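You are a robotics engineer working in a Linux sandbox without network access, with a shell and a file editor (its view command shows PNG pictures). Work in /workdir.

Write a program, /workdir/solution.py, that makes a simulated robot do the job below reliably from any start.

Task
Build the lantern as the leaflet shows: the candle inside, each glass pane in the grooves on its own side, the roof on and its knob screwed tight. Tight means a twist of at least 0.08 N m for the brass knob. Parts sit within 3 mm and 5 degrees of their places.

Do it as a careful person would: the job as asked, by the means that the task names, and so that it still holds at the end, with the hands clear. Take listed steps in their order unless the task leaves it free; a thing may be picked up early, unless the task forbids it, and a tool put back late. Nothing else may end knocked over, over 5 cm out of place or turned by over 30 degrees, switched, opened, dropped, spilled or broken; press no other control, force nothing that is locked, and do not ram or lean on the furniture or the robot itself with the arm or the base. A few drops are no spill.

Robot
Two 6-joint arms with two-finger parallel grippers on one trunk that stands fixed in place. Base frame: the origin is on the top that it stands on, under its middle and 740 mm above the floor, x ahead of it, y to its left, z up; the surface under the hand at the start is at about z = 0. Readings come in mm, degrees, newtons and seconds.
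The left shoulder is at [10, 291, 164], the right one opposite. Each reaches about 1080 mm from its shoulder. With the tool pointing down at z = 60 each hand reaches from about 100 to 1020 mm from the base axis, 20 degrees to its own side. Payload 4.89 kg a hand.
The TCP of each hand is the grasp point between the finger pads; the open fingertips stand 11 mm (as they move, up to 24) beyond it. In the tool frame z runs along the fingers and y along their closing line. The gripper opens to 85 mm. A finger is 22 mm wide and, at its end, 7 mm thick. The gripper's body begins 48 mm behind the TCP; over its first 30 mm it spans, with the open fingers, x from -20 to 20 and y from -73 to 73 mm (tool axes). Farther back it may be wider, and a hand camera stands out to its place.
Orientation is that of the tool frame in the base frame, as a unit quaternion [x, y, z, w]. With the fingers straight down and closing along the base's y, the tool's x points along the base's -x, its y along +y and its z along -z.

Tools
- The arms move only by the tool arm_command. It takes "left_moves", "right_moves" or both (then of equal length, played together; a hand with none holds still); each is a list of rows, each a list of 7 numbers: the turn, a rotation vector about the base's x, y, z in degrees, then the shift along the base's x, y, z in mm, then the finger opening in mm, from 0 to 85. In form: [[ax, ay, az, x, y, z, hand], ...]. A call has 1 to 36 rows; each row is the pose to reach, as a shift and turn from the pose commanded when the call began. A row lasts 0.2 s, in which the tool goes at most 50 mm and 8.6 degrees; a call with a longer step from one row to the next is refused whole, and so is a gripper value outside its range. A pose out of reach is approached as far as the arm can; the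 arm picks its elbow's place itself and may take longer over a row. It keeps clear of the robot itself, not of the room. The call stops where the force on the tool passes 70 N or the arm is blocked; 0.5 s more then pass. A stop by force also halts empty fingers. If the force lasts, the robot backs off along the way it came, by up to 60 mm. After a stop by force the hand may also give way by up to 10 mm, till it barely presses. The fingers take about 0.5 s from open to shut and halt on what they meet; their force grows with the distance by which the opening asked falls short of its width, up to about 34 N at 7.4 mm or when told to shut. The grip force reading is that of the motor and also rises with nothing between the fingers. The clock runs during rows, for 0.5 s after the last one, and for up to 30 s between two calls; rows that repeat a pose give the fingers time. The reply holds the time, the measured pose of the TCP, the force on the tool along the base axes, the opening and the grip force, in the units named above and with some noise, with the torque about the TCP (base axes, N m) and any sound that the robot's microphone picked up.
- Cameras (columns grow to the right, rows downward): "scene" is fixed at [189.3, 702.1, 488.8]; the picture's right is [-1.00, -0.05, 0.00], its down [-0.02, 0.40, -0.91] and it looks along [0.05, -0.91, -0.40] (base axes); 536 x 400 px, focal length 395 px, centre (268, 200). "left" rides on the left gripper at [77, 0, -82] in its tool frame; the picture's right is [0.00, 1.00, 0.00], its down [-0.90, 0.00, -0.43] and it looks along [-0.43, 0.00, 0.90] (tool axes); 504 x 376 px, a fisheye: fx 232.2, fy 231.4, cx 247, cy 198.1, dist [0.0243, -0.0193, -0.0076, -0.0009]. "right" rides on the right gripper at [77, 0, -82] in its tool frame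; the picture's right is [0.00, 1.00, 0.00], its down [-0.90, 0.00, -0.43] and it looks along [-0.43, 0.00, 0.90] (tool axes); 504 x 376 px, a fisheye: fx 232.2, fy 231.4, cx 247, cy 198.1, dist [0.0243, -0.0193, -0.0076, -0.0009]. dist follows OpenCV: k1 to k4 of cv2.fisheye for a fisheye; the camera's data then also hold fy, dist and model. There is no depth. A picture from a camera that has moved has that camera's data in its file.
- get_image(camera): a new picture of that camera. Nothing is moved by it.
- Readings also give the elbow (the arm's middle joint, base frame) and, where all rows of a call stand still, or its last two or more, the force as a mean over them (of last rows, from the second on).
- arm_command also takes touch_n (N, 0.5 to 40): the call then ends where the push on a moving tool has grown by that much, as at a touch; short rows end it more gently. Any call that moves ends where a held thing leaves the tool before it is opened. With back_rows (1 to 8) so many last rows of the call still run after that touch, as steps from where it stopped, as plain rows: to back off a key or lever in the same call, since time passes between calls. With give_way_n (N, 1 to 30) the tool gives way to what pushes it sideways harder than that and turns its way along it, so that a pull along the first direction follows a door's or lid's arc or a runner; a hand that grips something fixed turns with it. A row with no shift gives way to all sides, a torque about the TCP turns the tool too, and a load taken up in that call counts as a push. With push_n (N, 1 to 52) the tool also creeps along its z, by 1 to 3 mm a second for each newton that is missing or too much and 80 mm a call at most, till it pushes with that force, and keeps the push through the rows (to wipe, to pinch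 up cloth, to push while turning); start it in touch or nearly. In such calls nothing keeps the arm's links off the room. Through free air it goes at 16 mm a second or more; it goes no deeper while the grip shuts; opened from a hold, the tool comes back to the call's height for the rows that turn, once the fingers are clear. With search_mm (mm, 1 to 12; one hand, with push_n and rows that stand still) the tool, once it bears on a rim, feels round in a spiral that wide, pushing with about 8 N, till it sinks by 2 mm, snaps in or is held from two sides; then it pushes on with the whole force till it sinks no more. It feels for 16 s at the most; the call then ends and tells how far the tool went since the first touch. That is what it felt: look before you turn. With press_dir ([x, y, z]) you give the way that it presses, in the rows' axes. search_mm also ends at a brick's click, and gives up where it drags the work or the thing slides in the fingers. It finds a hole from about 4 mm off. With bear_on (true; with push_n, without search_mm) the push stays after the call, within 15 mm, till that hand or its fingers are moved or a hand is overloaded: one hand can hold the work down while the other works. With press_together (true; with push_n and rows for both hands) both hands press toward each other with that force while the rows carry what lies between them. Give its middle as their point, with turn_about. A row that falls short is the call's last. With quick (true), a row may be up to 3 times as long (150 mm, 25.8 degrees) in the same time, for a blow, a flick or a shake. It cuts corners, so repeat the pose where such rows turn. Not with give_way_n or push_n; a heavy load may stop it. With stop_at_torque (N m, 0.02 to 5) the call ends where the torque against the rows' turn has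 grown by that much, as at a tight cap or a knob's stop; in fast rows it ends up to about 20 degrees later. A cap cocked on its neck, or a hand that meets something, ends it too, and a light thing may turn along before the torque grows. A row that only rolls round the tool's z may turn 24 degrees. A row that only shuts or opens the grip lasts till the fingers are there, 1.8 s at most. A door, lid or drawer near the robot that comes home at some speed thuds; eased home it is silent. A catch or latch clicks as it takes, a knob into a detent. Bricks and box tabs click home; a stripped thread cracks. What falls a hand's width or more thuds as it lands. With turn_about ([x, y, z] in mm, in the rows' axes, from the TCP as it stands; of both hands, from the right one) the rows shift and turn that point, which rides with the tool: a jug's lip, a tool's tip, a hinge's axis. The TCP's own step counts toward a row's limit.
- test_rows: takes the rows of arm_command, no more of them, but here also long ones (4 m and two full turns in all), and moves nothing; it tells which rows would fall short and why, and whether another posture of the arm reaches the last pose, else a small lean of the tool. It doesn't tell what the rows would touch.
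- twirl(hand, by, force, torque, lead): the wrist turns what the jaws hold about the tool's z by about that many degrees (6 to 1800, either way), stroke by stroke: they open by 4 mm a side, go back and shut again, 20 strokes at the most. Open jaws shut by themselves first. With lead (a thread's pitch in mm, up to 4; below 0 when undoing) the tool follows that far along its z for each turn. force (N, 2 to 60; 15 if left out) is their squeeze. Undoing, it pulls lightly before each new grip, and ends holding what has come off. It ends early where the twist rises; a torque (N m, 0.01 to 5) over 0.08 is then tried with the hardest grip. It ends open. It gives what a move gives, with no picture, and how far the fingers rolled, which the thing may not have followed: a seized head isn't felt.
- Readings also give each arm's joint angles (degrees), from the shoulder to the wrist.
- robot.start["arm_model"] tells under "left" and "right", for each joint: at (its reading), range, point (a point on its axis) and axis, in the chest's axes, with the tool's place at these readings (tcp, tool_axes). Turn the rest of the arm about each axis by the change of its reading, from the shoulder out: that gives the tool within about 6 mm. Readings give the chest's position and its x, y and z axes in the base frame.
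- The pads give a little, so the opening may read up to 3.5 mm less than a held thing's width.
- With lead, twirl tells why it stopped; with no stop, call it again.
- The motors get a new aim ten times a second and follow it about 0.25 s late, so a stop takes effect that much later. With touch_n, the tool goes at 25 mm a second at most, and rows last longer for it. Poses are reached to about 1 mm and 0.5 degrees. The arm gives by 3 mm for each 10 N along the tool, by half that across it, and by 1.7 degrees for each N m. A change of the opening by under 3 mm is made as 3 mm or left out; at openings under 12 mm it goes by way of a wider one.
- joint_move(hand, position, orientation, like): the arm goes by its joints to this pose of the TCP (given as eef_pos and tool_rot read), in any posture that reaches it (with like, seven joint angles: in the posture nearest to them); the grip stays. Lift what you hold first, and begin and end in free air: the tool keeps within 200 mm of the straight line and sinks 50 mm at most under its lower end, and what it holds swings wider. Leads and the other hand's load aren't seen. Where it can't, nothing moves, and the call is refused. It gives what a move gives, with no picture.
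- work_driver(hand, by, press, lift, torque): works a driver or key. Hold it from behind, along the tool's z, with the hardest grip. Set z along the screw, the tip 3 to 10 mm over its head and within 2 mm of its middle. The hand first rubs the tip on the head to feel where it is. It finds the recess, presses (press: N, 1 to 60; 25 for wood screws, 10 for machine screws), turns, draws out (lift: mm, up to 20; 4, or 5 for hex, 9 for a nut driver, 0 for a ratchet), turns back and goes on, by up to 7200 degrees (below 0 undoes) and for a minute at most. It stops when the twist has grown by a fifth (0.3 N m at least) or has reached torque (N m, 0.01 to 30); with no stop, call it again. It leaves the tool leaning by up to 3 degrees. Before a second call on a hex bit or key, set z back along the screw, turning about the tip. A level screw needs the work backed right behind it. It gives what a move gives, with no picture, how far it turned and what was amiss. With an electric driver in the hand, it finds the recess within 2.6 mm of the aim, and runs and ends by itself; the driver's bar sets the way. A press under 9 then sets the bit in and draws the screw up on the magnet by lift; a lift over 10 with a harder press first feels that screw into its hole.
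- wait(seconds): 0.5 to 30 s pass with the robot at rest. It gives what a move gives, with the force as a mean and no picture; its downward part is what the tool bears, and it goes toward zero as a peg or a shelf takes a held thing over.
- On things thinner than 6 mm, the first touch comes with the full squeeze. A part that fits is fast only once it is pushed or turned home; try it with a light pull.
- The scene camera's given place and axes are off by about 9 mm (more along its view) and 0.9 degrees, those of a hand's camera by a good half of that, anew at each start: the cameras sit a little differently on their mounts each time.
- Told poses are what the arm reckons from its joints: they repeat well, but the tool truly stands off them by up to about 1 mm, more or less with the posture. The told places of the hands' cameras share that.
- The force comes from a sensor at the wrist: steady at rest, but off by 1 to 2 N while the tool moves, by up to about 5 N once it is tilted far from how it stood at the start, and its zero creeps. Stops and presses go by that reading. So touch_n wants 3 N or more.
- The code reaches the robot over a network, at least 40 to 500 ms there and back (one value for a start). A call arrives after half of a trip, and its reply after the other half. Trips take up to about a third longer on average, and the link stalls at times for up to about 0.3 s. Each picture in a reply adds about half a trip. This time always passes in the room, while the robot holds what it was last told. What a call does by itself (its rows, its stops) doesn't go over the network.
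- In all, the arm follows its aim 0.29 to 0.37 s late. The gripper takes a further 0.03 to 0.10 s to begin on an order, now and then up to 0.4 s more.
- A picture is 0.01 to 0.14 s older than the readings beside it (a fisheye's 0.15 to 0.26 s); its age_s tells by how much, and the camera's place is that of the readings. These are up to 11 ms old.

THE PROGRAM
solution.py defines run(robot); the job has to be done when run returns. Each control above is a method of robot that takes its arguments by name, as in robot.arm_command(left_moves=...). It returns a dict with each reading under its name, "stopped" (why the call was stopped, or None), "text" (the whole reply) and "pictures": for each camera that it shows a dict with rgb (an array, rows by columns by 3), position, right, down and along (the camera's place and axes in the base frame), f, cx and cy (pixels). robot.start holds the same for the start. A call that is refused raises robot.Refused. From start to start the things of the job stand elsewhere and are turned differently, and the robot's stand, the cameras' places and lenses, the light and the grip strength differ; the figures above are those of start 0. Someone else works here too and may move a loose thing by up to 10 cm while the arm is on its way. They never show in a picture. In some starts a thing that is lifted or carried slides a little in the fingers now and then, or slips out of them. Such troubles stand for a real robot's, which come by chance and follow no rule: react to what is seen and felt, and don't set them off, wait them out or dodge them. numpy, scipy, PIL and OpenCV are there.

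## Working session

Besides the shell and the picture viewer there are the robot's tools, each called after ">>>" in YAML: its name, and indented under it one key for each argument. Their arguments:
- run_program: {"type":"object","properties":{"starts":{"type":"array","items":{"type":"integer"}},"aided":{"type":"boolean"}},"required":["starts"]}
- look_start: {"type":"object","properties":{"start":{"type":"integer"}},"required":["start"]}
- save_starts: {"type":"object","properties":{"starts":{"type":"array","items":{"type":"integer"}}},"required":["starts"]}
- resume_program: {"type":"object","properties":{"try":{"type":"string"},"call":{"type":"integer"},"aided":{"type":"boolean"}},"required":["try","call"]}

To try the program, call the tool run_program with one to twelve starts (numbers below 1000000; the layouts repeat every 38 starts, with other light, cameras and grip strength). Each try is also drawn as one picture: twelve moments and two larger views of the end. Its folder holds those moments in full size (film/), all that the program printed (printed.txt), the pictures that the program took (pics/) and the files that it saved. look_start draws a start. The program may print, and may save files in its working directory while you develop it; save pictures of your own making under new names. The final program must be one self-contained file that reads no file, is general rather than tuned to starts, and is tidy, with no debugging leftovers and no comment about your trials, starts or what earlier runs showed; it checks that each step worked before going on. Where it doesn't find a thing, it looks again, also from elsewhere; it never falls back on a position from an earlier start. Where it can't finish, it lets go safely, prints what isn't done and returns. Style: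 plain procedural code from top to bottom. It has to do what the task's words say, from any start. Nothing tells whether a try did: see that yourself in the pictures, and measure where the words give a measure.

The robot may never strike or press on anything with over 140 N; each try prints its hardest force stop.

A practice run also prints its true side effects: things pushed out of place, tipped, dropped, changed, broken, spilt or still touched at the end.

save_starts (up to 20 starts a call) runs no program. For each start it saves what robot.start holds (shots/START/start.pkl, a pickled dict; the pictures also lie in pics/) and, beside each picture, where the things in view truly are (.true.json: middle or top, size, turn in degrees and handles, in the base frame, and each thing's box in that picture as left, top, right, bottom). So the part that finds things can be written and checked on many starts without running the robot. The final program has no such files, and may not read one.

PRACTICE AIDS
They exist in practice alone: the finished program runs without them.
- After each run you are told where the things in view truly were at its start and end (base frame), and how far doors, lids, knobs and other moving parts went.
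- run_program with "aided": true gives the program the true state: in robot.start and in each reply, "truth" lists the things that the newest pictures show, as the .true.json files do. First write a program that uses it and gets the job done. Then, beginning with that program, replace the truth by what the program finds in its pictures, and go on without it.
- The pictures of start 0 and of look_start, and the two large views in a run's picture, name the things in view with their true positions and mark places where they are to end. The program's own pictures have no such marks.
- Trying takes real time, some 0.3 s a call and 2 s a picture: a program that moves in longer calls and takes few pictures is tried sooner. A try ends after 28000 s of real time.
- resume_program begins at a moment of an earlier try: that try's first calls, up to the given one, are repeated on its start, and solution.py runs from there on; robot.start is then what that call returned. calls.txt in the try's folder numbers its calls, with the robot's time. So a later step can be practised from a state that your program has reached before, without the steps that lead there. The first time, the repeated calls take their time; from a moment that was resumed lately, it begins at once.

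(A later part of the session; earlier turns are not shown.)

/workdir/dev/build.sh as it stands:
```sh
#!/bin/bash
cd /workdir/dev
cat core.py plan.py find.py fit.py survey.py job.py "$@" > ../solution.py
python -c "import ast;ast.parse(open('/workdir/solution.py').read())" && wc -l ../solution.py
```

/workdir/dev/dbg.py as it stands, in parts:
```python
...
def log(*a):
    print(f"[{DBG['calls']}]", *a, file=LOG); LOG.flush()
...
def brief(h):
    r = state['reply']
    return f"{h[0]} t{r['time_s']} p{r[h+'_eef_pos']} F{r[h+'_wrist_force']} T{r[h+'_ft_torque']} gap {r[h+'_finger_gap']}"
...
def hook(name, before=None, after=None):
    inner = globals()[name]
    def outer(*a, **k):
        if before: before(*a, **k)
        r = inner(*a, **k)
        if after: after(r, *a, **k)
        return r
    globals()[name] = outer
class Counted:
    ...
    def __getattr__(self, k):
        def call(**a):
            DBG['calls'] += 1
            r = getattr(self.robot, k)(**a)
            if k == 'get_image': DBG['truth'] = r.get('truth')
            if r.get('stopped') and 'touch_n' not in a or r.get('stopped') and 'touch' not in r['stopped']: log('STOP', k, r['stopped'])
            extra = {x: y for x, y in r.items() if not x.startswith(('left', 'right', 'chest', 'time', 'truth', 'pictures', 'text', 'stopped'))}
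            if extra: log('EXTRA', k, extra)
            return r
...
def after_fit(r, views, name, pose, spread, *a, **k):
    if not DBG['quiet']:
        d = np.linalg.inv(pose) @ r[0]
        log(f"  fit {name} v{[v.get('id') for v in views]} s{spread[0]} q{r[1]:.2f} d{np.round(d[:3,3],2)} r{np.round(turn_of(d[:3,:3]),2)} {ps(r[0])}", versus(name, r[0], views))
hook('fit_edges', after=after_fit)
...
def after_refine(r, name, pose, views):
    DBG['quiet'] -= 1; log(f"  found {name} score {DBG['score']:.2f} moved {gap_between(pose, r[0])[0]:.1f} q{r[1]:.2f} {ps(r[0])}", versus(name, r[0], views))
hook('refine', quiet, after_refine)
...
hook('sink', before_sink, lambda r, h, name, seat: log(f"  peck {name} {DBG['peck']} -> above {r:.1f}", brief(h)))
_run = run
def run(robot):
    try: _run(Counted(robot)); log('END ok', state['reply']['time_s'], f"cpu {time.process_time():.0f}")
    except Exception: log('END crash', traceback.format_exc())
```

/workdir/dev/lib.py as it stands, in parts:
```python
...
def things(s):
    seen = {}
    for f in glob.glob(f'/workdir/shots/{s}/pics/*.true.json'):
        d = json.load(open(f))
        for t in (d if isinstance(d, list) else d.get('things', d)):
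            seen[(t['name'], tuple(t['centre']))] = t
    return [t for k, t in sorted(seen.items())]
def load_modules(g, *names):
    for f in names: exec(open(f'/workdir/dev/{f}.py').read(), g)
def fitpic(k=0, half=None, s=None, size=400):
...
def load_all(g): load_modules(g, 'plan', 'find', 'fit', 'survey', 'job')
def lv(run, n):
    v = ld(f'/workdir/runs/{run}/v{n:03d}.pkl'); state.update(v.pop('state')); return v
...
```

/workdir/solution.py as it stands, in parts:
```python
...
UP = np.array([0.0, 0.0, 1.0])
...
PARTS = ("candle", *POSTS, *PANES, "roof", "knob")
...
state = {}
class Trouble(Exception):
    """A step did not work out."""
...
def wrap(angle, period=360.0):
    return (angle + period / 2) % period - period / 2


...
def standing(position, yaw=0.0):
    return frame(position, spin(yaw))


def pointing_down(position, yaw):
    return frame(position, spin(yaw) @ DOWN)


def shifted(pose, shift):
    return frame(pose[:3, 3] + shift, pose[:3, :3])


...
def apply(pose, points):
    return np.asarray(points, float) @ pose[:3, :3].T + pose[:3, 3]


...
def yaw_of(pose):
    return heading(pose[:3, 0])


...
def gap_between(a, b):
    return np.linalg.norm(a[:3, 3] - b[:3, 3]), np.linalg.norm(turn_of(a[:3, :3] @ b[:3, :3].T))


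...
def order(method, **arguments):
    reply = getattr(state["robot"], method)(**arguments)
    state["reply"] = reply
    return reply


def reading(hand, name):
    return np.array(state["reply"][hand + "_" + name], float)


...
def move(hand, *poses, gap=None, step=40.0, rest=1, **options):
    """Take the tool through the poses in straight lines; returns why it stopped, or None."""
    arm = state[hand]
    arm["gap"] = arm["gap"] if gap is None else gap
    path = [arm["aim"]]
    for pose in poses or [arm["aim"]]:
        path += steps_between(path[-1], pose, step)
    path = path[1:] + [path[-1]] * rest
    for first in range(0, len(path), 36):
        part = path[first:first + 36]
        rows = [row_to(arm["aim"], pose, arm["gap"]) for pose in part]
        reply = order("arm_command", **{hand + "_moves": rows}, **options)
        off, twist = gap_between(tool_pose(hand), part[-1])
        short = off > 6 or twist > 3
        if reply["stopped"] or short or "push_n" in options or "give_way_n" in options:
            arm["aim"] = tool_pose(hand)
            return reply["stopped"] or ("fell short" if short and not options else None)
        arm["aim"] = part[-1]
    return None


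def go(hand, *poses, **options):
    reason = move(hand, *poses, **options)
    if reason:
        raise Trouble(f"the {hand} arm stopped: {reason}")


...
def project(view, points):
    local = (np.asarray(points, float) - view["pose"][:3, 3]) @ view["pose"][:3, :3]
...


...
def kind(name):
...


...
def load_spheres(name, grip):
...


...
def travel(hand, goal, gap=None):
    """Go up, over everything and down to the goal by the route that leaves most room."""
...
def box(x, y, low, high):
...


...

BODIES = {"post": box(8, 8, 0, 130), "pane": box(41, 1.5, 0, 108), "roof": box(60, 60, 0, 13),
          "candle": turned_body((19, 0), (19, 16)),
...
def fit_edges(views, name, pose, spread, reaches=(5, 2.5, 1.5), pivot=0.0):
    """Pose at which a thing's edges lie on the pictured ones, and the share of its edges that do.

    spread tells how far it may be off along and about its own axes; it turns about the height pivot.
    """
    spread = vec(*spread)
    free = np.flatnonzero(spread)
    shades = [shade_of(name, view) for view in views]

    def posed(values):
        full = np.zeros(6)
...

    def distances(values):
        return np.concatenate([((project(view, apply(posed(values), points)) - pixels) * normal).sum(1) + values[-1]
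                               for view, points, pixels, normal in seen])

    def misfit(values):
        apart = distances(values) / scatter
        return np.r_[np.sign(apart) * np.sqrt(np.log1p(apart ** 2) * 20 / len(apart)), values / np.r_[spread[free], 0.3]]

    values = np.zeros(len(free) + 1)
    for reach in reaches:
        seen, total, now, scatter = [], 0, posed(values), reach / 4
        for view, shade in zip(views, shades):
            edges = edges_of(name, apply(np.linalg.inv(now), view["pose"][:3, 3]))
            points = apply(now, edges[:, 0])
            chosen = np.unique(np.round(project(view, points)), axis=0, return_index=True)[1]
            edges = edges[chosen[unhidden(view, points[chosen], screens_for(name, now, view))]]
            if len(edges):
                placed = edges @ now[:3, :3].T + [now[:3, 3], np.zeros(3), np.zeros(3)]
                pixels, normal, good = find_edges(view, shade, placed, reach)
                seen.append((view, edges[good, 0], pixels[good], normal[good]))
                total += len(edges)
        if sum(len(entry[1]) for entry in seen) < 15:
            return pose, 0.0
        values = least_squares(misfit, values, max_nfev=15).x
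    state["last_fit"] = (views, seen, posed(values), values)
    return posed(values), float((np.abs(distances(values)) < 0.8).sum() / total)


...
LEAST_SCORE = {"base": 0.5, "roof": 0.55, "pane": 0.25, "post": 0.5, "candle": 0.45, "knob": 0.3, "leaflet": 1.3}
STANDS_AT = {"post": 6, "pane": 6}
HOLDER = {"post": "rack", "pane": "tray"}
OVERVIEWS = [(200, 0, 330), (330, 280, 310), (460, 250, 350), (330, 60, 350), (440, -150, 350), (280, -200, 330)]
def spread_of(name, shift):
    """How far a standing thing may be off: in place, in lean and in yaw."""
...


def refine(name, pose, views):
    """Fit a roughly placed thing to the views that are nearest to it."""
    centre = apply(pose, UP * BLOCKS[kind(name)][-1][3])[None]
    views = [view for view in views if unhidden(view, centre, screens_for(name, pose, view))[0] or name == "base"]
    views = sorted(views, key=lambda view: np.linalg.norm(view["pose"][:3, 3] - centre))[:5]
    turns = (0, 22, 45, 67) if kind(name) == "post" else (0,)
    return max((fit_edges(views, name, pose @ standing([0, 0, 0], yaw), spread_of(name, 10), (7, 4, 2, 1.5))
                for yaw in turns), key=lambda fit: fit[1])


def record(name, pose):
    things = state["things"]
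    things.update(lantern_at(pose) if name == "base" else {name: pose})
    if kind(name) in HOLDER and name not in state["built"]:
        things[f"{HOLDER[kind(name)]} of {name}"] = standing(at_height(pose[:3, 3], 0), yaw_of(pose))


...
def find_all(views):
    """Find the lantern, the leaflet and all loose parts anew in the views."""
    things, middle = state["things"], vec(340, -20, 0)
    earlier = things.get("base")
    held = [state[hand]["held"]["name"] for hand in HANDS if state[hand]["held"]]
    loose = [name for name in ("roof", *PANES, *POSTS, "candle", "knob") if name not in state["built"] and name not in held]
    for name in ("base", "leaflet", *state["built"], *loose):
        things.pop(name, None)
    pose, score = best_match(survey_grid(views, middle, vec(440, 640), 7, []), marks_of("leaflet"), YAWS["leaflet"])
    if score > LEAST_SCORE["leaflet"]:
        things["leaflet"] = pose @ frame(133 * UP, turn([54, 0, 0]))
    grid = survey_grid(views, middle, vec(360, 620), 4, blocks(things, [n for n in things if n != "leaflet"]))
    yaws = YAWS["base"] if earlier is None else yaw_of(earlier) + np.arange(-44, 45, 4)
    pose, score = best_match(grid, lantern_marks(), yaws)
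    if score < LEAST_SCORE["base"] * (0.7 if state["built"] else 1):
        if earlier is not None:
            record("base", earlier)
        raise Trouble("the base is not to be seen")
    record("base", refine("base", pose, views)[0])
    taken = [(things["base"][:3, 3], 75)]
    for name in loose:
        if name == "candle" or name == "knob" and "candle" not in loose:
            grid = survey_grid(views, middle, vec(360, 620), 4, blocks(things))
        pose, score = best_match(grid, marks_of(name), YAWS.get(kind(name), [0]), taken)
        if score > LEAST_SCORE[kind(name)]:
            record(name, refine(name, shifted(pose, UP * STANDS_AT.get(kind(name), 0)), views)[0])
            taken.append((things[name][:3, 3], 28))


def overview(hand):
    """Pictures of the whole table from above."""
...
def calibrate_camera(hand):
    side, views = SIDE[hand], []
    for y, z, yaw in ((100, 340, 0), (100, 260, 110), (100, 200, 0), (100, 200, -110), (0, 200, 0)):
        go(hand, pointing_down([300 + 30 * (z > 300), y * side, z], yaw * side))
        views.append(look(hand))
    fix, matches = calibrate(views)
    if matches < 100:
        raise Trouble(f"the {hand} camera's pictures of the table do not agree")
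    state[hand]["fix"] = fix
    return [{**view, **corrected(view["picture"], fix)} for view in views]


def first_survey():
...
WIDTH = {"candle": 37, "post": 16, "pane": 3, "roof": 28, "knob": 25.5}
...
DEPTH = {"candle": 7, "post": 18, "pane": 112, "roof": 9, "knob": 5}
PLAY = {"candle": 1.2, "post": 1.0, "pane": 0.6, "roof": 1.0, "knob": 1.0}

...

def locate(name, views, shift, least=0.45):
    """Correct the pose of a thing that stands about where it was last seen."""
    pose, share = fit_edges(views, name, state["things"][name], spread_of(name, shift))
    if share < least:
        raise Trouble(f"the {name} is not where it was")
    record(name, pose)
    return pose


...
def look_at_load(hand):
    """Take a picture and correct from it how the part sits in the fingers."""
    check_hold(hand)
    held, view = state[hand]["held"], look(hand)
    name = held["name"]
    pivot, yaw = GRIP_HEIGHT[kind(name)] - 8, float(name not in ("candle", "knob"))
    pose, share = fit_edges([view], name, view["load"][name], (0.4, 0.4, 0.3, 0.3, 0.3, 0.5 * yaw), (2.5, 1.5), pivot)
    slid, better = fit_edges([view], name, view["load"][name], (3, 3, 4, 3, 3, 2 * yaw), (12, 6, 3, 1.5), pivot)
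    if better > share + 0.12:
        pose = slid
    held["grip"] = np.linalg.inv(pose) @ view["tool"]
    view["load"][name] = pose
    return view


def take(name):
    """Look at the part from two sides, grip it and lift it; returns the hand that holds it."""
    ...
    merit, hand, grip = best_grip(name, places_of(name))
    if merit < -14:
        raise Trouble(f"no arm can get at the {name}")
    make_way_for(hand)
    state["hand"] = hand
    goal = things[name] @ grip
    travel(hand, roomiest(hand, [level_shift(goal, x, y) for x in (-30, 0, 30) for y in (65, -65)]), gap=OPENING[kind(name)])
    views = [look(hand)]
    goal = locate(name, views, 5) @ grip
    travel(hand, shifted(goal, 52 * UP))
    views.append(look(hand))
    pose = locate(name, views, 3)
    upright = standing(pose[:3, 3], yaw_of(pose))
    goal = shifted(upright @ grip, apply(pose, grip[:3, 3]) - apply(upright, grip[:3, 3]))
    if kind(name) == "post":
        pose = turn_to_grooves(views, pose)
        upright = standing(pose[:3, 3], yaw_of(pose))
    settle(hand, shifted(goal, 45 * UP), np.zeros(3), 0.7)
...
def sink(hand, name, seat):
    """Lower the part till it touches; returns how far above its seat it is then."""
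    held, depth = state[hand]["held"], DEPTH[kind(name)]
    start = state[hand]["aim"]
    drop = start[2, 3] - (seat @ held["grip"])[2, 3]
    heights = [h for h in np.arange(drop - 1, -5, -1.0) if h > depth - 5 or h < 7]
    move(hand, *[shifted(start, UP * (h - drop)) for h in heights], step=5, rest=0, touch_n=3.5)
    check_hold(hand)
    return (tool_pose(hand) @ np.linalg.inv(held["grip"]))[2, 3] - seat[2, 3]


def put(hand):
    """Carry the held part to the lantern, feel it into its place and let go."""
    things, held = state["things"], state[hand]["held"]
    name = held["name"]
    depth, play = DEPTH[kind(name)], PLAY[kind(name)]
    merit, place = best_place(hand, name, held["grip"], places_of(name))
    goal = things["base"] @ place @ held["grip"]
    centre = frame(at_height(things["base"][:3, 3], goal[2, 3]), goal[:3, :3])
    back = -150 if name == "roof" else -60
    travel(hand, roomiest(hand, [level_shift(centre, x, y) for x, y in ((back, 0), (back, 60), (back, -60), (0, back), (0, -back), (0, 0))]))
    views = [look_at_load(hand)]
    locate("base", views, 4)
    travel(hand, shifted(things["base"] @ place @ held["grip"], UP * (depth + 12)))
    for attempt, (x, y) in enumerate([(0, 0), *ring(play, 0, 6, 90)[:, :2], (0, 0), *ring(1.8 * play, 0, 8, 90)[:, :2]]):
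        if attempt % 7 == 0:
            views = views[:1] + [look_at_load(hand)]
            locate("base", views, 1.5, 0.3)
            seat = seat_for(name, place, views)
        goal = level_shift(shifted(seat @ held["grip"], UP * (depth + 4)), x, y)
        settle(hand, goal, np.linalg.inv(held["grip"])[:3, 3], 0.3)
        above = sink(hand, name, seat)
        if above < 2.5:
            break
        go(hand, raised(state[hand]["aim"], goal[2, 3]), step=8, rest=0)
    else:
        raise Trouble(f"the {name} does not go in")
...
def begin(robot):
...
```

View /workdir/tmp/a.png

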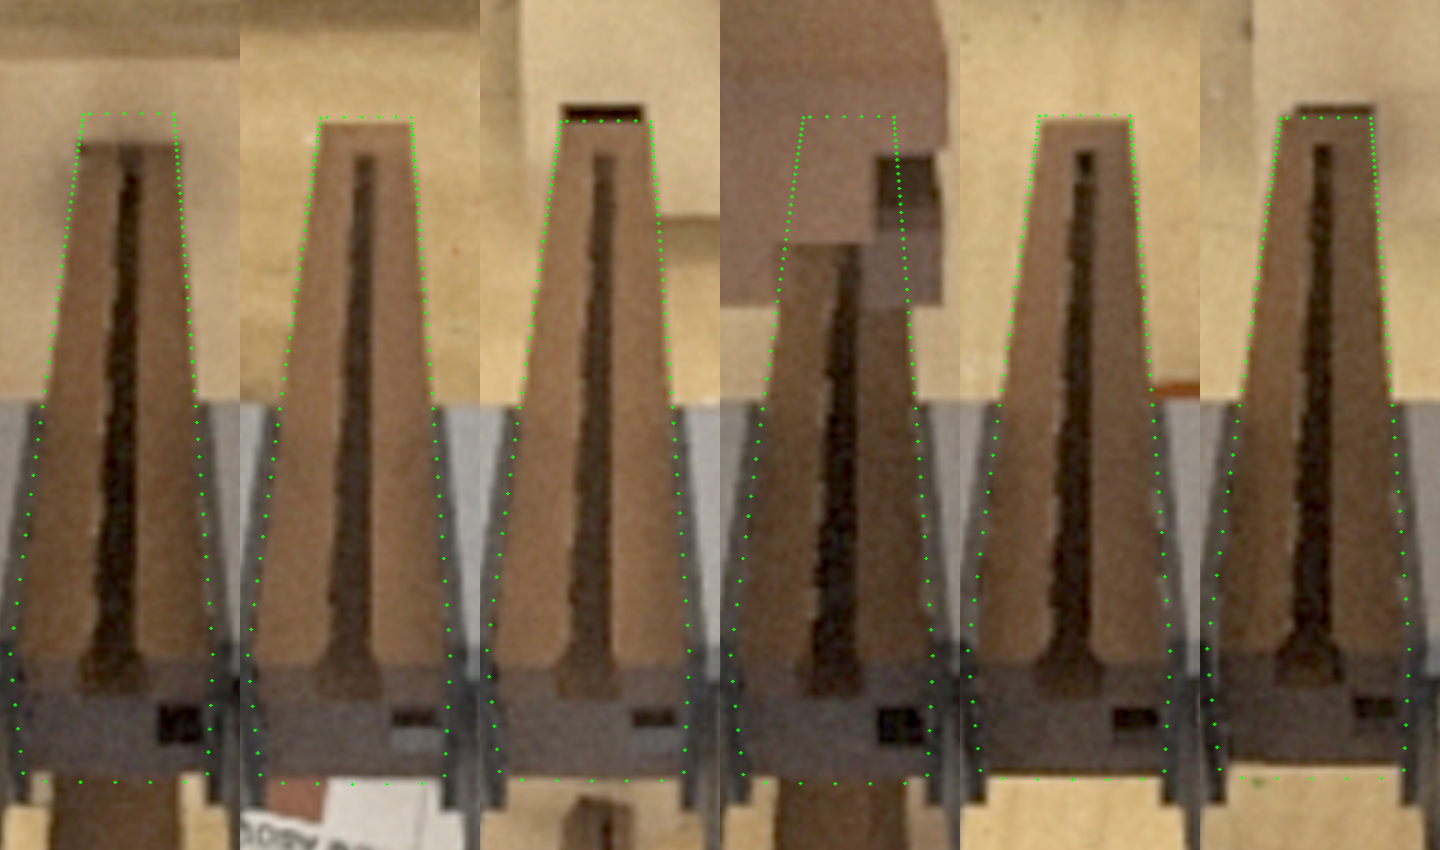

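```bash
cd /workdir
python - <<'E'
def sub(f, *pairs):
    s=open(f'/workdir/dev/{f}.py').read()
    for a,b in zip(pairs[::2],pairs[1::2]):
        assert s.count(a)==1,(f,a,s.count(a)); s=s.replace(a,b)
    open(f'/workdir/dev/{f}.py','w').write(s)
import inspect
open('/workdir/dev/ed.py','w').write('''def sub(f, *pairs):
    s=open(f'/workdir/dev/{f}.py').read()
    for a,b in zip(pairs[::2],pairs[1::2]):
        assert s.count(a)==1,(f,a,s.count(a)); s=s.replace(a,b)
    open(f'/workdir/dev/{f}.py','w').write(s)
def func(f, name, new):
    import re
    s=open(f'/workdir/dev/{f}.py').read()
    a=s.index(f'def {name}(')
    m=re.search(r'\\n\\n\\n(?=\\S)', s[a:])
    b=a+m.start()+1 if m else len(s)
    open(f'/workdir/dev/{f}.py','w').write(s[:a]+new.strip('\\n')+'\\n'+s[b:] if new.strip() else s[:a]+s[b+2:])
''')
sub('fit','"post": box(8, 8, 0, 130),','"post": np.r_[box(8, 8, 2.5, 130), box(5.5, 5.5, 0, 1)],',
'''        seen, total, now, scatter = [], 0, posed(values), reach / 4''','''        seen, totals, now, scatter = [], [], posed(values), reach / 4''',
'''                total += len(edges)
''','''                totals.append(len(edges))
''','''            return pose, 0.0
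''','''            return pose, np.zeros(1)
''',
'''    return posed(values), float((np.abs(distances(values)) < 0.8).sum() / total)''',
'''    return posed(values), np.array([(np.abs(apart) < 0.8).sum() for apart in distances(values)]) / np.maximum(totals, 15)''',
'''        return np.concatenate([((project(view, apply(posed(values), points)) - pixels) * normal).sum(1) + values[-1]
                               for view, points, pixels, normal in seen])''',
'''        return [((project(view, apply(posed(values), points)) - pixels) * normal).sum(1) + values[-1]
                for view, points, pixels, normal in seen]''',
'apart = distances(values) / scatter','apart = np.concatenate(distances(values)) / scatter',
'and the share of its edges that do.','and for each view the share of its edges that do.')
sub('survey','key=lambda fit: fit[1])','key=lambda fit: fit[1].mean())',
'''    for y, z, yaw in ((100, 340, 0), (100, 260, 110), (100, 200, 0), (100, 200, -110), (0, 200, 0)):
        go(hand, pointing_down([300 + 30 * (z > 300), y * side, z], yaw * side))
''','''    for x, y, z, yaw in ((330, 100, 330, 0), (300, 100, 200, 110), (300, 100, 200, 0), (300, 100, 200, -110), (300, 0, 200, 0)):
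        go(hand, pointing_down([x, y * side, z], yaw * side))
''',
'''    if kind(name) in HOLDER and name not in state["built"]:''','''    if kind(name) in HOLDER and name not in state["built"] and pose[2, 3] > 3:''',
'''    return max((fit_edges(views, name, pose @ standing([0, 0, 0], yaw), spread_of(name, 10), (7, 4, 2, 1.5))
                for yaw in turns), key=lambda fit: fit[1].mean())''',
'''    return max((fit_edges(views, name, pose @ standing([0, 0, 0], yaw), spread_of(name, 10), (7, 4, 2, 1.5))
                for yaw in turns), key=lambda fit: fit[1].mean())


def stand_on_table_or_holder(name, pose, views):
    heights = (6, 0) if kind(name) in HOLDER else (0,)
    return max((refine(name, shifted(pose, z * UP), views) for z in heights), key=lambda fit: fit[1].mean())[0]''',
'refine(name, shifted(pose, UP * STANDS_AT.get(kind(name), 0)), views)[0]','stand_on_table_or_holder(name, pose, views)',
'STANDS_AT = {"post": 6, "pane": 6}\n','')
sub('job','''PLAY = {''','''LOOK_FROM = {"candle": 15, "post": 65, "pane": 30, "roof": 20, "knob": 15}
TOUCH = {"candle": 4, "post": 7, "pane": 5, "roof": 6, "knob": 4}
PLAY = {''','"post": 1.0, "pane": 0.6,','"post": 1.8, "pane": 0.8,',
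'''    pose, share = fit_edges(views, name, state["things"][name], spread_of(name, shift))
    if share < least:''','''    pose, shares = fit_edges(views, name, state["things"][name], spread_of(name, shift))
    if shares.min() < least:''','least=0.45','least=0.35',
'if better > share + 0.12:','if better[0] > share[0] + 0.12:',
'''    goal = locate(name, views, 5) @ grip
    travel(hand, shifted(goal, 52 * UP))''','''    seen = refine(name, things[name], views)[0]
    things[name] = standing(seen[:3, 3], yaw_of(things[name]) + wrap(yaw_of(seen) - yaw_of(things[name]), 90))
    goal = things[name] @ grip
    locate(name, views, 2)
    travel(hand, shifted(goal, 52 * UP))''',
'touch_n=3.5','touch_n=TOUCH[kind(name)]',
'''    views = [look_at_load(hand)]
    locate("base", views, 4)
    travel(hand, shifted(things["base"] @ place @ held["grip"], UP * (depth + 12)))
''','''    locate("base", [look_at_load(hand)], 4)
''',
'''            views = views[:1] + [look_at_load(hand)]
            locate("base", views, 1.5, 0.3)
''','''            travel(hand, shifted(things["base"] @ place @ held["grip"], UP * (depth + LOOK_FROM[kind(name)])))
            views = [look_at_load(hand)]
            if name != "roof":
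                locate("base", views, 1.0, 0.3)
''',
'''def run(robot):
    begin(robot)
    first_survey()
    for name in PARTS:
        put(take(name))
''','''def take_stock():
    """After a mishap: let go of nothing that is held, go up and find everything anew."""
    hand = state["hand"]
    order("wait", seconds=1.0)
    held = state[hand]["held"]
    if held and abs(reading(hand, "finger_gap") - WIDTH[kind(held["name"])]) > 2:
        state[hand]["held"] = held = None
    if not held:
        move(hand, gap=max(state[hand]["gap"], min(85.0, float(reading(hand, "finger_gap")) + 16)))
    find_all(overview(hand))


def build_in(name):
    for attempt in range(5):
        try:
            if attempt:
                take_stock()
            return put(state["hand"] if state[state["hand"]]["held"] else take(name))
        except Trouble as trouble:
            print(f"{name}: {trouble}")
    raise Trouble(f"the {name} is not in its place")


def run(robot):
    begin(robot)
    first_survey()
    for name in PARTS:
        build_in(name)
''')
sub('plan','''    arm = state[hand]
    load = load_spheres(arm["held"]["name"], arm["held"]["grip"]) if arm["held"] else ()
''','''    arm = state[hand]
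    if np.linalg.norm((goal - arm["aim"])[:2, 3]) < 6 and gap_between(goal, arm["aim"])[1] < 5:
        return go(hand, goal, gap=gap)
    load = load_spheres(arm["held"]["name"], arm["held"]["grip"]) if arm["held"] else ()
''')
sub('dbg',"'text', 'stopped'))}","'text', 'stopped', 'taken'))}","'touch' not in r['stopped']: log('STOP', k, r['stopped'])","'as was asked' not in r['stopped']: log('STOP', k, r['stopped'][:110])",
"s{spread[0]} q{r[1]:.2f}","s{spread[0]} q{r[1]}","moved {gap_between(pose, r[0])[0]:.1f} q{r[1]:.2f}","moved {gap_between(pose, r[0])[0]:.1f} q{r[1].mean():.2f}",
"_run = run\n",'''def print(*a, **k):
    if k: return __builtins__['print'](*a, **k) if isinstance(__builtins__, dict) else __builtins__.print(*a, **k)
    log('PRINT', *a)
def before_stock():
    h = state['hand']; held = state[h]['held']
    log('STOCK', brief(h), held and held['name'])
hook('take_stock', before_stock)
def after_overview(views, hand):
    if DBG['n'] > 16:
        T = {(t['name'], tuple(t['centre'])): t for v in views for t in v['truth'] or []}
        for t in T.values():
            if 'holder' not in t['name'] and 'leaf' not in t['name'] and (t['tilt'] > 4 or t['foot_top_z'][0] < 2 and t['name'] in ('grooved post', 'glass pane')): log('  ODD', t)
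hook('overview', after=after_overview)
_run = run
''')
E
dev/build.sh dbg.py
```

```text
1202 ../solution.py
```

>>> run_program:
  starts: [10,50,51,52,53,54]
  aided: true

```text
start 10: the program ran to its end; ended at 1009 s after 616 calls; force stops 0; side effects: none; picture: runs/018_start10/film.png
truly, at the start (base frame, mm): lantern base middle [262.0, 1.0, 15.0], turned -101.0 degrees; grooved post middle [350.0, -159.0, 71.0], turned 110.0 degrees; grooved post middle [367.0, -204.0, 71.0], turned -160.0 degrees; grooved post middle [383.0, -249.0, 71.0], turned 110.0 degrees; grooved post middle [400.0, -294.0, 71.0], turned -160.0 degrees; battery candle middle [380.0, 26.0, 17.0], turned 0.0 degrees; glass pane middle [188.0, 261.0, 60.0], turned -110.0 degrees; glass pane middle [386.0, 303.0, 60.0], turned -95.0 degrees; glass pane middle [227.0, 368.0, 60.0], turned -110.0 degrees; glass pane middle [378.0, 189.0, 60.0], turned -95.0 degrees; copper roof middle [232.0, -245.0, 32.0], turned 93.0 degrees; brass knob middle [403.0, -45.0, 13.0], turned 6.0 degrees; lantern leaflet middle [578.0, 129.0, 133.0], turned -94.0 degrees; post holder middle [375.0, -227.0, 11.0], turned -70.0 degrees; pane holder middle [382.0, 246.0, 10.0], turned -95.0 degrees; pane holder middle [206.0, 315.0, 10.0], turned -110.0 degrees
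truly, at the end (base frame, mm): lantern base middle [261.0, 2.0, 15.0], turned -101.0 degrees; grooved post middle [297.0, -51.0, 69.0], turned 79.0 degrees; grooved post middle [225.0, 54.0, 69.0], turned -100.0 degrees; grooved post middle [314.0, 37.0, 69.0], turned 170.0 degrees; grooved post middle [209.0, -34.0, 69.0], turned -11.0 degrees; battery candle middle [261.0, 2.0, 39.0], turned -54.0 degrees; glass pane middle [306.0, -7.0, 76.0], turned -101.0 degrees; glass pane middle [270.0, 46.0, 76.0], turned 169.0 degrees; glass pane middle [217.0, 9.0, 76.0], turned -100.0 degrees; glass pane middle [253.0, -43.0, 76.0], turned 170.0 degrees; copper roof middle [262.0, 1.0, 157.0], turned 80.0 degrees; brass knob middle [262.0, 1.0, 191.0], turned -28.0 degrees

start 50: the program ran to its end; ended at 1760 s after 960 calls; force stops 0; side effects: lantern red is still touched; picture: runs/018_start50/film.png
truly, at the start (base frame, mm): lantern base middle [187.0, -64.0, 15.0], turned -82.0 degrees; grooved post middle [438.0, -78.0, 71.0], turned 76.0 degrees; grooved post middle [427.0, -124.0, 71.0], turned 166.0 degrees; grooved post middle [416.0, -171.0, 71.0], turned 76.0 degrees; grooved post middle [404.0, -218.0, 71.0], turned 166.0 degrees; battery candle middle [114.0, -190.0, 17.0], turned -109.0 degrees; glass pane middle [234.0, 167.0, 60.0], turned -65.0 degrees; glass pane middle [389.0, 178.0, 60.0], turned -73.0 degrees; glass pane middle [185.0, 270.0, 60.0], turned -65.0 degrees; glass pane middle [425.0, 70.0, 60.0], turned -73.0 degrees; copper roof middle [272.0, -326.0, 32.0], turned 102.0 degrees; lantern leaflet middle [637.0, 47.0, 133.0], turned -101.0 degrees; post holder middle [421.0, -148.0, 11.0], turned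 -104.0 degrees; pane holder middle [407.0, 124.0, 10.0], turned -73.0 degrees
truly, at the end (base frame, mm): lantern base middle [180.0, -60.0, 15.0], turned -81.0 degrees; grooved post middle [217.0, -9.0, 69.0], turned -171.0 degrees; grooved post middle [142.0, -112.0, 69.0], turned 9.0 degrees; grooved post middle [128.0, -23.0, 69.0], turned -81.0 degrees; grooved post middle [231.0, -97.0, 69.0], turned 99.0 degrees; battery candle middle [180.0, -61.0, 39.0], turned -100.0 degrees; glass pane middle [186.0, -105.0, 183.0], turned -170.0 degrees; glass pane middle [389.0, 178.0, 60.0], turned -73.0 degrees; glass pane middle [186.0, 270.0, 60.0], turned -64.0 degrees; glass pane middle [425.0, 70.0, 60.0], turned -73.0 degrees; copper roof middle [272.0, -326.0, 32.0], turned 102.0 degrees; brass knob middle [85.0, -128.0, 13.0], turned -151.0 degrees; post holder middle [421.0, -146.0, 11.0], turned -104.0 degrees; pane holder middle [407.0, 124.0, 10.0], turned -73.0 degrees; pane holder middle [209.0, 218.0, 10.0], turned -64.0 degrees

start 51: the program ran to its end; ended at 1363 s after 991 calls; force stops 0; side effects: lantern yellow is still touched; picture: runs/018_start51/film.png
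truly, at the start (base frame, mm): lantern base middle [314.0, 53.0, 15.0], turned 130.0 degrees; grooved post middle [382.0, -115.0, 71.0], turned 84.0 degrees; grooved post middle [377.0, -163.0, 71.0], turned 174.0 degrees; grooved post middle [373.0, -211.0, 71.0], turned 84.0 degrees; grooved post middle [368.0, -259.0, 71.0], turned 174.0 degrees; battery candle middle [534.0, -289.0, 17.0], turned -136.0 degrees; glass pane middle [108.0, 170.0, 60.0], turned -105.0 degrees; glass pane middle [409.0, 351.0, 60.0], turned -91.0 degrees; glass pane middle [137.0, 280.0, 60.0], turned -105.0 degrees; glass pane middle [409.0, 237.0, 60.0], turned -91.0 degrees; copper roof middle [248.0, -214.0, 32.0], turned 84.0 degrees; brass knob middle [107.0, 27.0, 13.0], turned -156.0 degrees; pane holder middle [409.0, 294.0, 10.0], turned -91.0 degrees; lantern leaflet middle [608.0, 54.0, 133.0], turned -92.0 degrees; post holder middle [375.0, -187.0, 11.0], turned -96.0 degrees; pane holder middle [121.0, 225.0, 10.0], turned -105.0 degrees
truly, at the end (base frame, mm): lantern base middle [338.0, 46.0, 15.0], turned 114.0 degrees; grooved post middle [315.0, -13.0, 69.0], turned 24.0 degrees; grooved post middle [397.0, 24.0, 69.0], turned 115.0 degrees; grooved post middle [360.0, 106.0, 69.0], turned -156.0 degrees; grooved post middle [278.0, 69.0, 69.0], turned -66.0 degrees; battery candle middle [339.0, 46.0, 39.0], turned -172.0 degrees; glass pane middle [356.0, 5.0, 76.0], turned -156.0 degrees; glass pane middle [369.0, 60.0, 211.0], turned 129.0 degrees; glass pane middle [138.0, 280.0, 60.0], turned -104.0 degrees; glass pane middle [408.0, 237.0, 60.0], turned -91.0 degrees; copper roof middle [248.0, -214.0, 32.0], turned 84.0 degrees; brass knob middle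 [107.0, 27.0, 13.0], turned -156.0 degrees; lantern leaflet middle [608.0, 54.0, 133.0], turned -92.0 degrees; pane holder middle [407.0, 294.0, 10.0], turned -91.0 degrees; post holder middle [376.0, -187.0, 11.0], turned -95.0 degrees; pane holder middle [123.0, 225.0, 10.0], turned -105.0 degrees

start 52: the program ran to its end; ended at 1521 s after 812 calls; force stops 0; side effects: lantern blue is still touched; picture: runs/018_start52/film.png
truly, at the start (base frame, mm): lantern base middle [235.0, 67.0, 15.0], turned -88.0 degrees; grooved post middle [465.0, -53.0, 71.0], turned 73.0 degrees; grooved post middle [450.0, -99.0, 71.0], turned 163.0 degrees; grooved post middle [436.0, -145.0, 71.0], turned 73.0 degrees; grooved post middle [422.0, -191.0, 71.0], turned 163.0 degrees; battery candle middle [196.0, 196.0, 17.0], turned -14.0 degrees; glass pane middle [227.0, 305.0, 60.0], turned -74.0 degrees; glass pane middle [335.0, 410.0, 60.0], turned -96.0 degrees; glass pane middle [196.0, 414.0, 60.0], turned -74.0 degrees; glass pane middle [326.0, 296.0, 60.0], turned -96.0 degrees; copper roof middle [92.0, -238.0, 32.0], turned -28.0 degrees; brass knob middle [364.0, 196.0, 13.0], turned -121.0 degrees; pane holder middle [331.0, 353.0, 10.0], turned -96.0 degrees; lantern leaflet middle [640.0, 48.0, 133.0], turned -86.0 degrees; post holder middle [443.0, -122.0, 11.0], turned -107.0 degrees; pane holder middle [210.0, 359.0, 10.0], turned -74.0 degrees
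truly, at the end (base frame, mm): lantern base middle [235.0, 48.0, 15.0], turned -88.0 degrees; grooved post middle [189.0, 92.0, 69.0], turned -88.0 degrees; grooved post middle [192.0, -1.0, 69.0], turned 2.0 degrees; grooved post middle [278.0, 95.0, 69.0], turned -178.0 degrees; grooved post middle [281.0, 3.0, 69.0], turned 92.0 degrees; battery candle middle [235.0, 48.0, 39.0], turned -9.0 degrees; glass pane middle [237.0, 1.0, 76.0], turned -177.0 degrees; glass pane middle [280.0, 49.0, 76.0], turned 92.0 degrees; glass pane middle [234.0, 93.0, 76.0], turned -179.0 degrees; glass pane middle [191.0, 32.0, 180.0], turned 93.0 degrees; copper roof middle [92.0, -238.0, 32.0], turned -28.0 degrees; brass knob middle [364.0, 196.0, 13.0], turned -121.0 degrees; post holder middle [442.0, -122.0, 11.0], turned -107.0 degrees; pane holder middle [212.0, 360.0, 10.0], turned -73.0 degrees; pane holder middle [333.0, 353.0, 10.0], turned -95.0 degrees

start 53: the program ran to its end; ended at 1177 s after 553 calls; force stops 0; side effects: none; picture: runs/018_start53/film.png
truly, at the start (base frame, mm): lantern base middle [319.0, -15.0, 15.0], turned 76.0 degrees; grooved post middle [406.0, -174.0, 71.0], turned 76.0 degrees; grooved post middle [394.0, -220.0, 71.0], turned 166.0 degrees; grooved post middle [382.0, -267.0, 71.0], turned 76.0 degrees; grooved post middle [370.0, -313.0, 71.0], turned 166.0 degrees; battery candle middle [112.0, -173.0, 17.0], turned 66.0 degrees; glass pane middle [240.0, 175.0, 60.0], turned -105.0 degrees; glass pane middle [436.0, 250.0, 60.0], turned -84.0 degrees; glass pane middle [269.0, 286.0, 60.0], turned -105.0 degrees; glass pane middle [452.0, 137.0, 60.0], turned -84.0 degrees; copper roof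 middle [227.0, -345.0, 32.0], turned 20.0 degrees; brass knob middle [458.0, -412.0, 13.0], turned -136.0 degrees; lantern leaflet middle [622.0, -95.0, 133.0], turned -96.0 degrees; post holder middle [388.0, -243.0, 11.0], turned -104.0 degrees; pane holder middle [444.0, 194.0, 10.0], turned -84.0 degrees; pane holder middle [253.0, 231.0, 10.0], turned -105.0 degrees
truly, at the end (base frame, mm): lantern base middle [280.0, -2.0, 15.0], turned 84.0 degrees; grooved post middle [240.0, 47.0, 69.0], turned -95.0 degrees; grooved post middle [321.0, -51.0, 69.0], turned 84.0 degrees; grooved post middle [231.0, -42.0, 69.0], turned -5.0 degrees; glass pane middle [236.0, 3.0, 76.0], turned -96.0 degrees; glass pane middle [276.0, -47.0, 76.0], turned 174.0 degrees; copper roof middle [281.0, -2.0, 157.0], turned 85.0 degrees; brass knob middle [281.0, -2.0, 191.0], turned -49.0 degrees

start 54: the program ran to its end; ended at 1023 s after 560 calls; force stops 0; side effects: none; picture: runs/018_start54/film.png
truly, at the start (base frame, mm): lantern base middle [220.0, -55.0, 15.0], turned -129.0 degrees; grooved post middle [388.0, -199.0, 71.0], turned 86.0 degrees; grooved post middle [384.0, -247.0, 71.0], turned 176.0 degrees; grooved post middle [380.0, -295.0, 71.0], turned 86.0 degrees; grooved post middle [376.0, -343.0, 71.0], turned 176.0 degrees; battery candle middle [349.0, -33.0, 17.0], turned -59.0 degrees; glass pane middle [180.0, 149.0, 60.0], turned -88.0 degrees; glass pane middle [427.0, 180.0, 60.0], turned -83.0 degrees; glass pane middle [177.0, 263.0, 60.0], turned -88.0 degrees; glass pane middle [445.0, 67.0, 60.0], turned -83.0 degrees; copper roof middle [253.0, -256.0, 32.0], turned 169.0 degrees; brass knob middle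 [342.0, 37.0, 13.0], turned 18.0 degrees; lantern leaflet middle [623.0, -39.0, 133.0], turned -90.0 degrees; pane holder middle [436.0, 123.0, 10.0], turned -83.0 degrees; post holder middle [382.0, -271.0, 11.0], turned -94.0 degrees
truly, at the end (base frame, mm): lantern base middle [221.0, -57.0, 15.0], turned -129.0 degrees; grooved post middle [158.0, -64.0, 69.0], turned -38.0 degrees; grooved post middle [228.0, -120.0, 69.0], turned 51.0 degrees; grooved post middle [284.0, -50.0, 69.0], turned 141.0 degrees; grooved post middle [214.0, 6.0, 69.0], turned -128.0 degrees; battery candle middle [221.0, -56.0, 39.0], turned -68.0 degrees; glass pane middle [256.0, -86.0, 76.0], turned 51.0 degrees; glass pane middle [249.0, -22.0, 76.0], turned 141.0 degrees; glass pane middle [186.0, -29.0, 76.0], turned 51.0 degrees; glass pane middle [193.0, -92.0, 76.0], turned 141.0 degrees; copper roof middle [221.0, -57.0, 157.0], turned 141.0 degrees; brass knob middle [93.0, -229.0, 13.0], turned -71.0 degrees; pane holder middle [183.0, 206.0, 10.0], turned -88.0 degrees; post holder middle [382.0, -271.0, 11.0], turned -94.0 degrees; pane holder middle [431.0, 123.0, 10.0], turned -83.0 degrees; lantern leaflet middle [623.0, -39.0, 133.0], turned -90.0 degrees
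```

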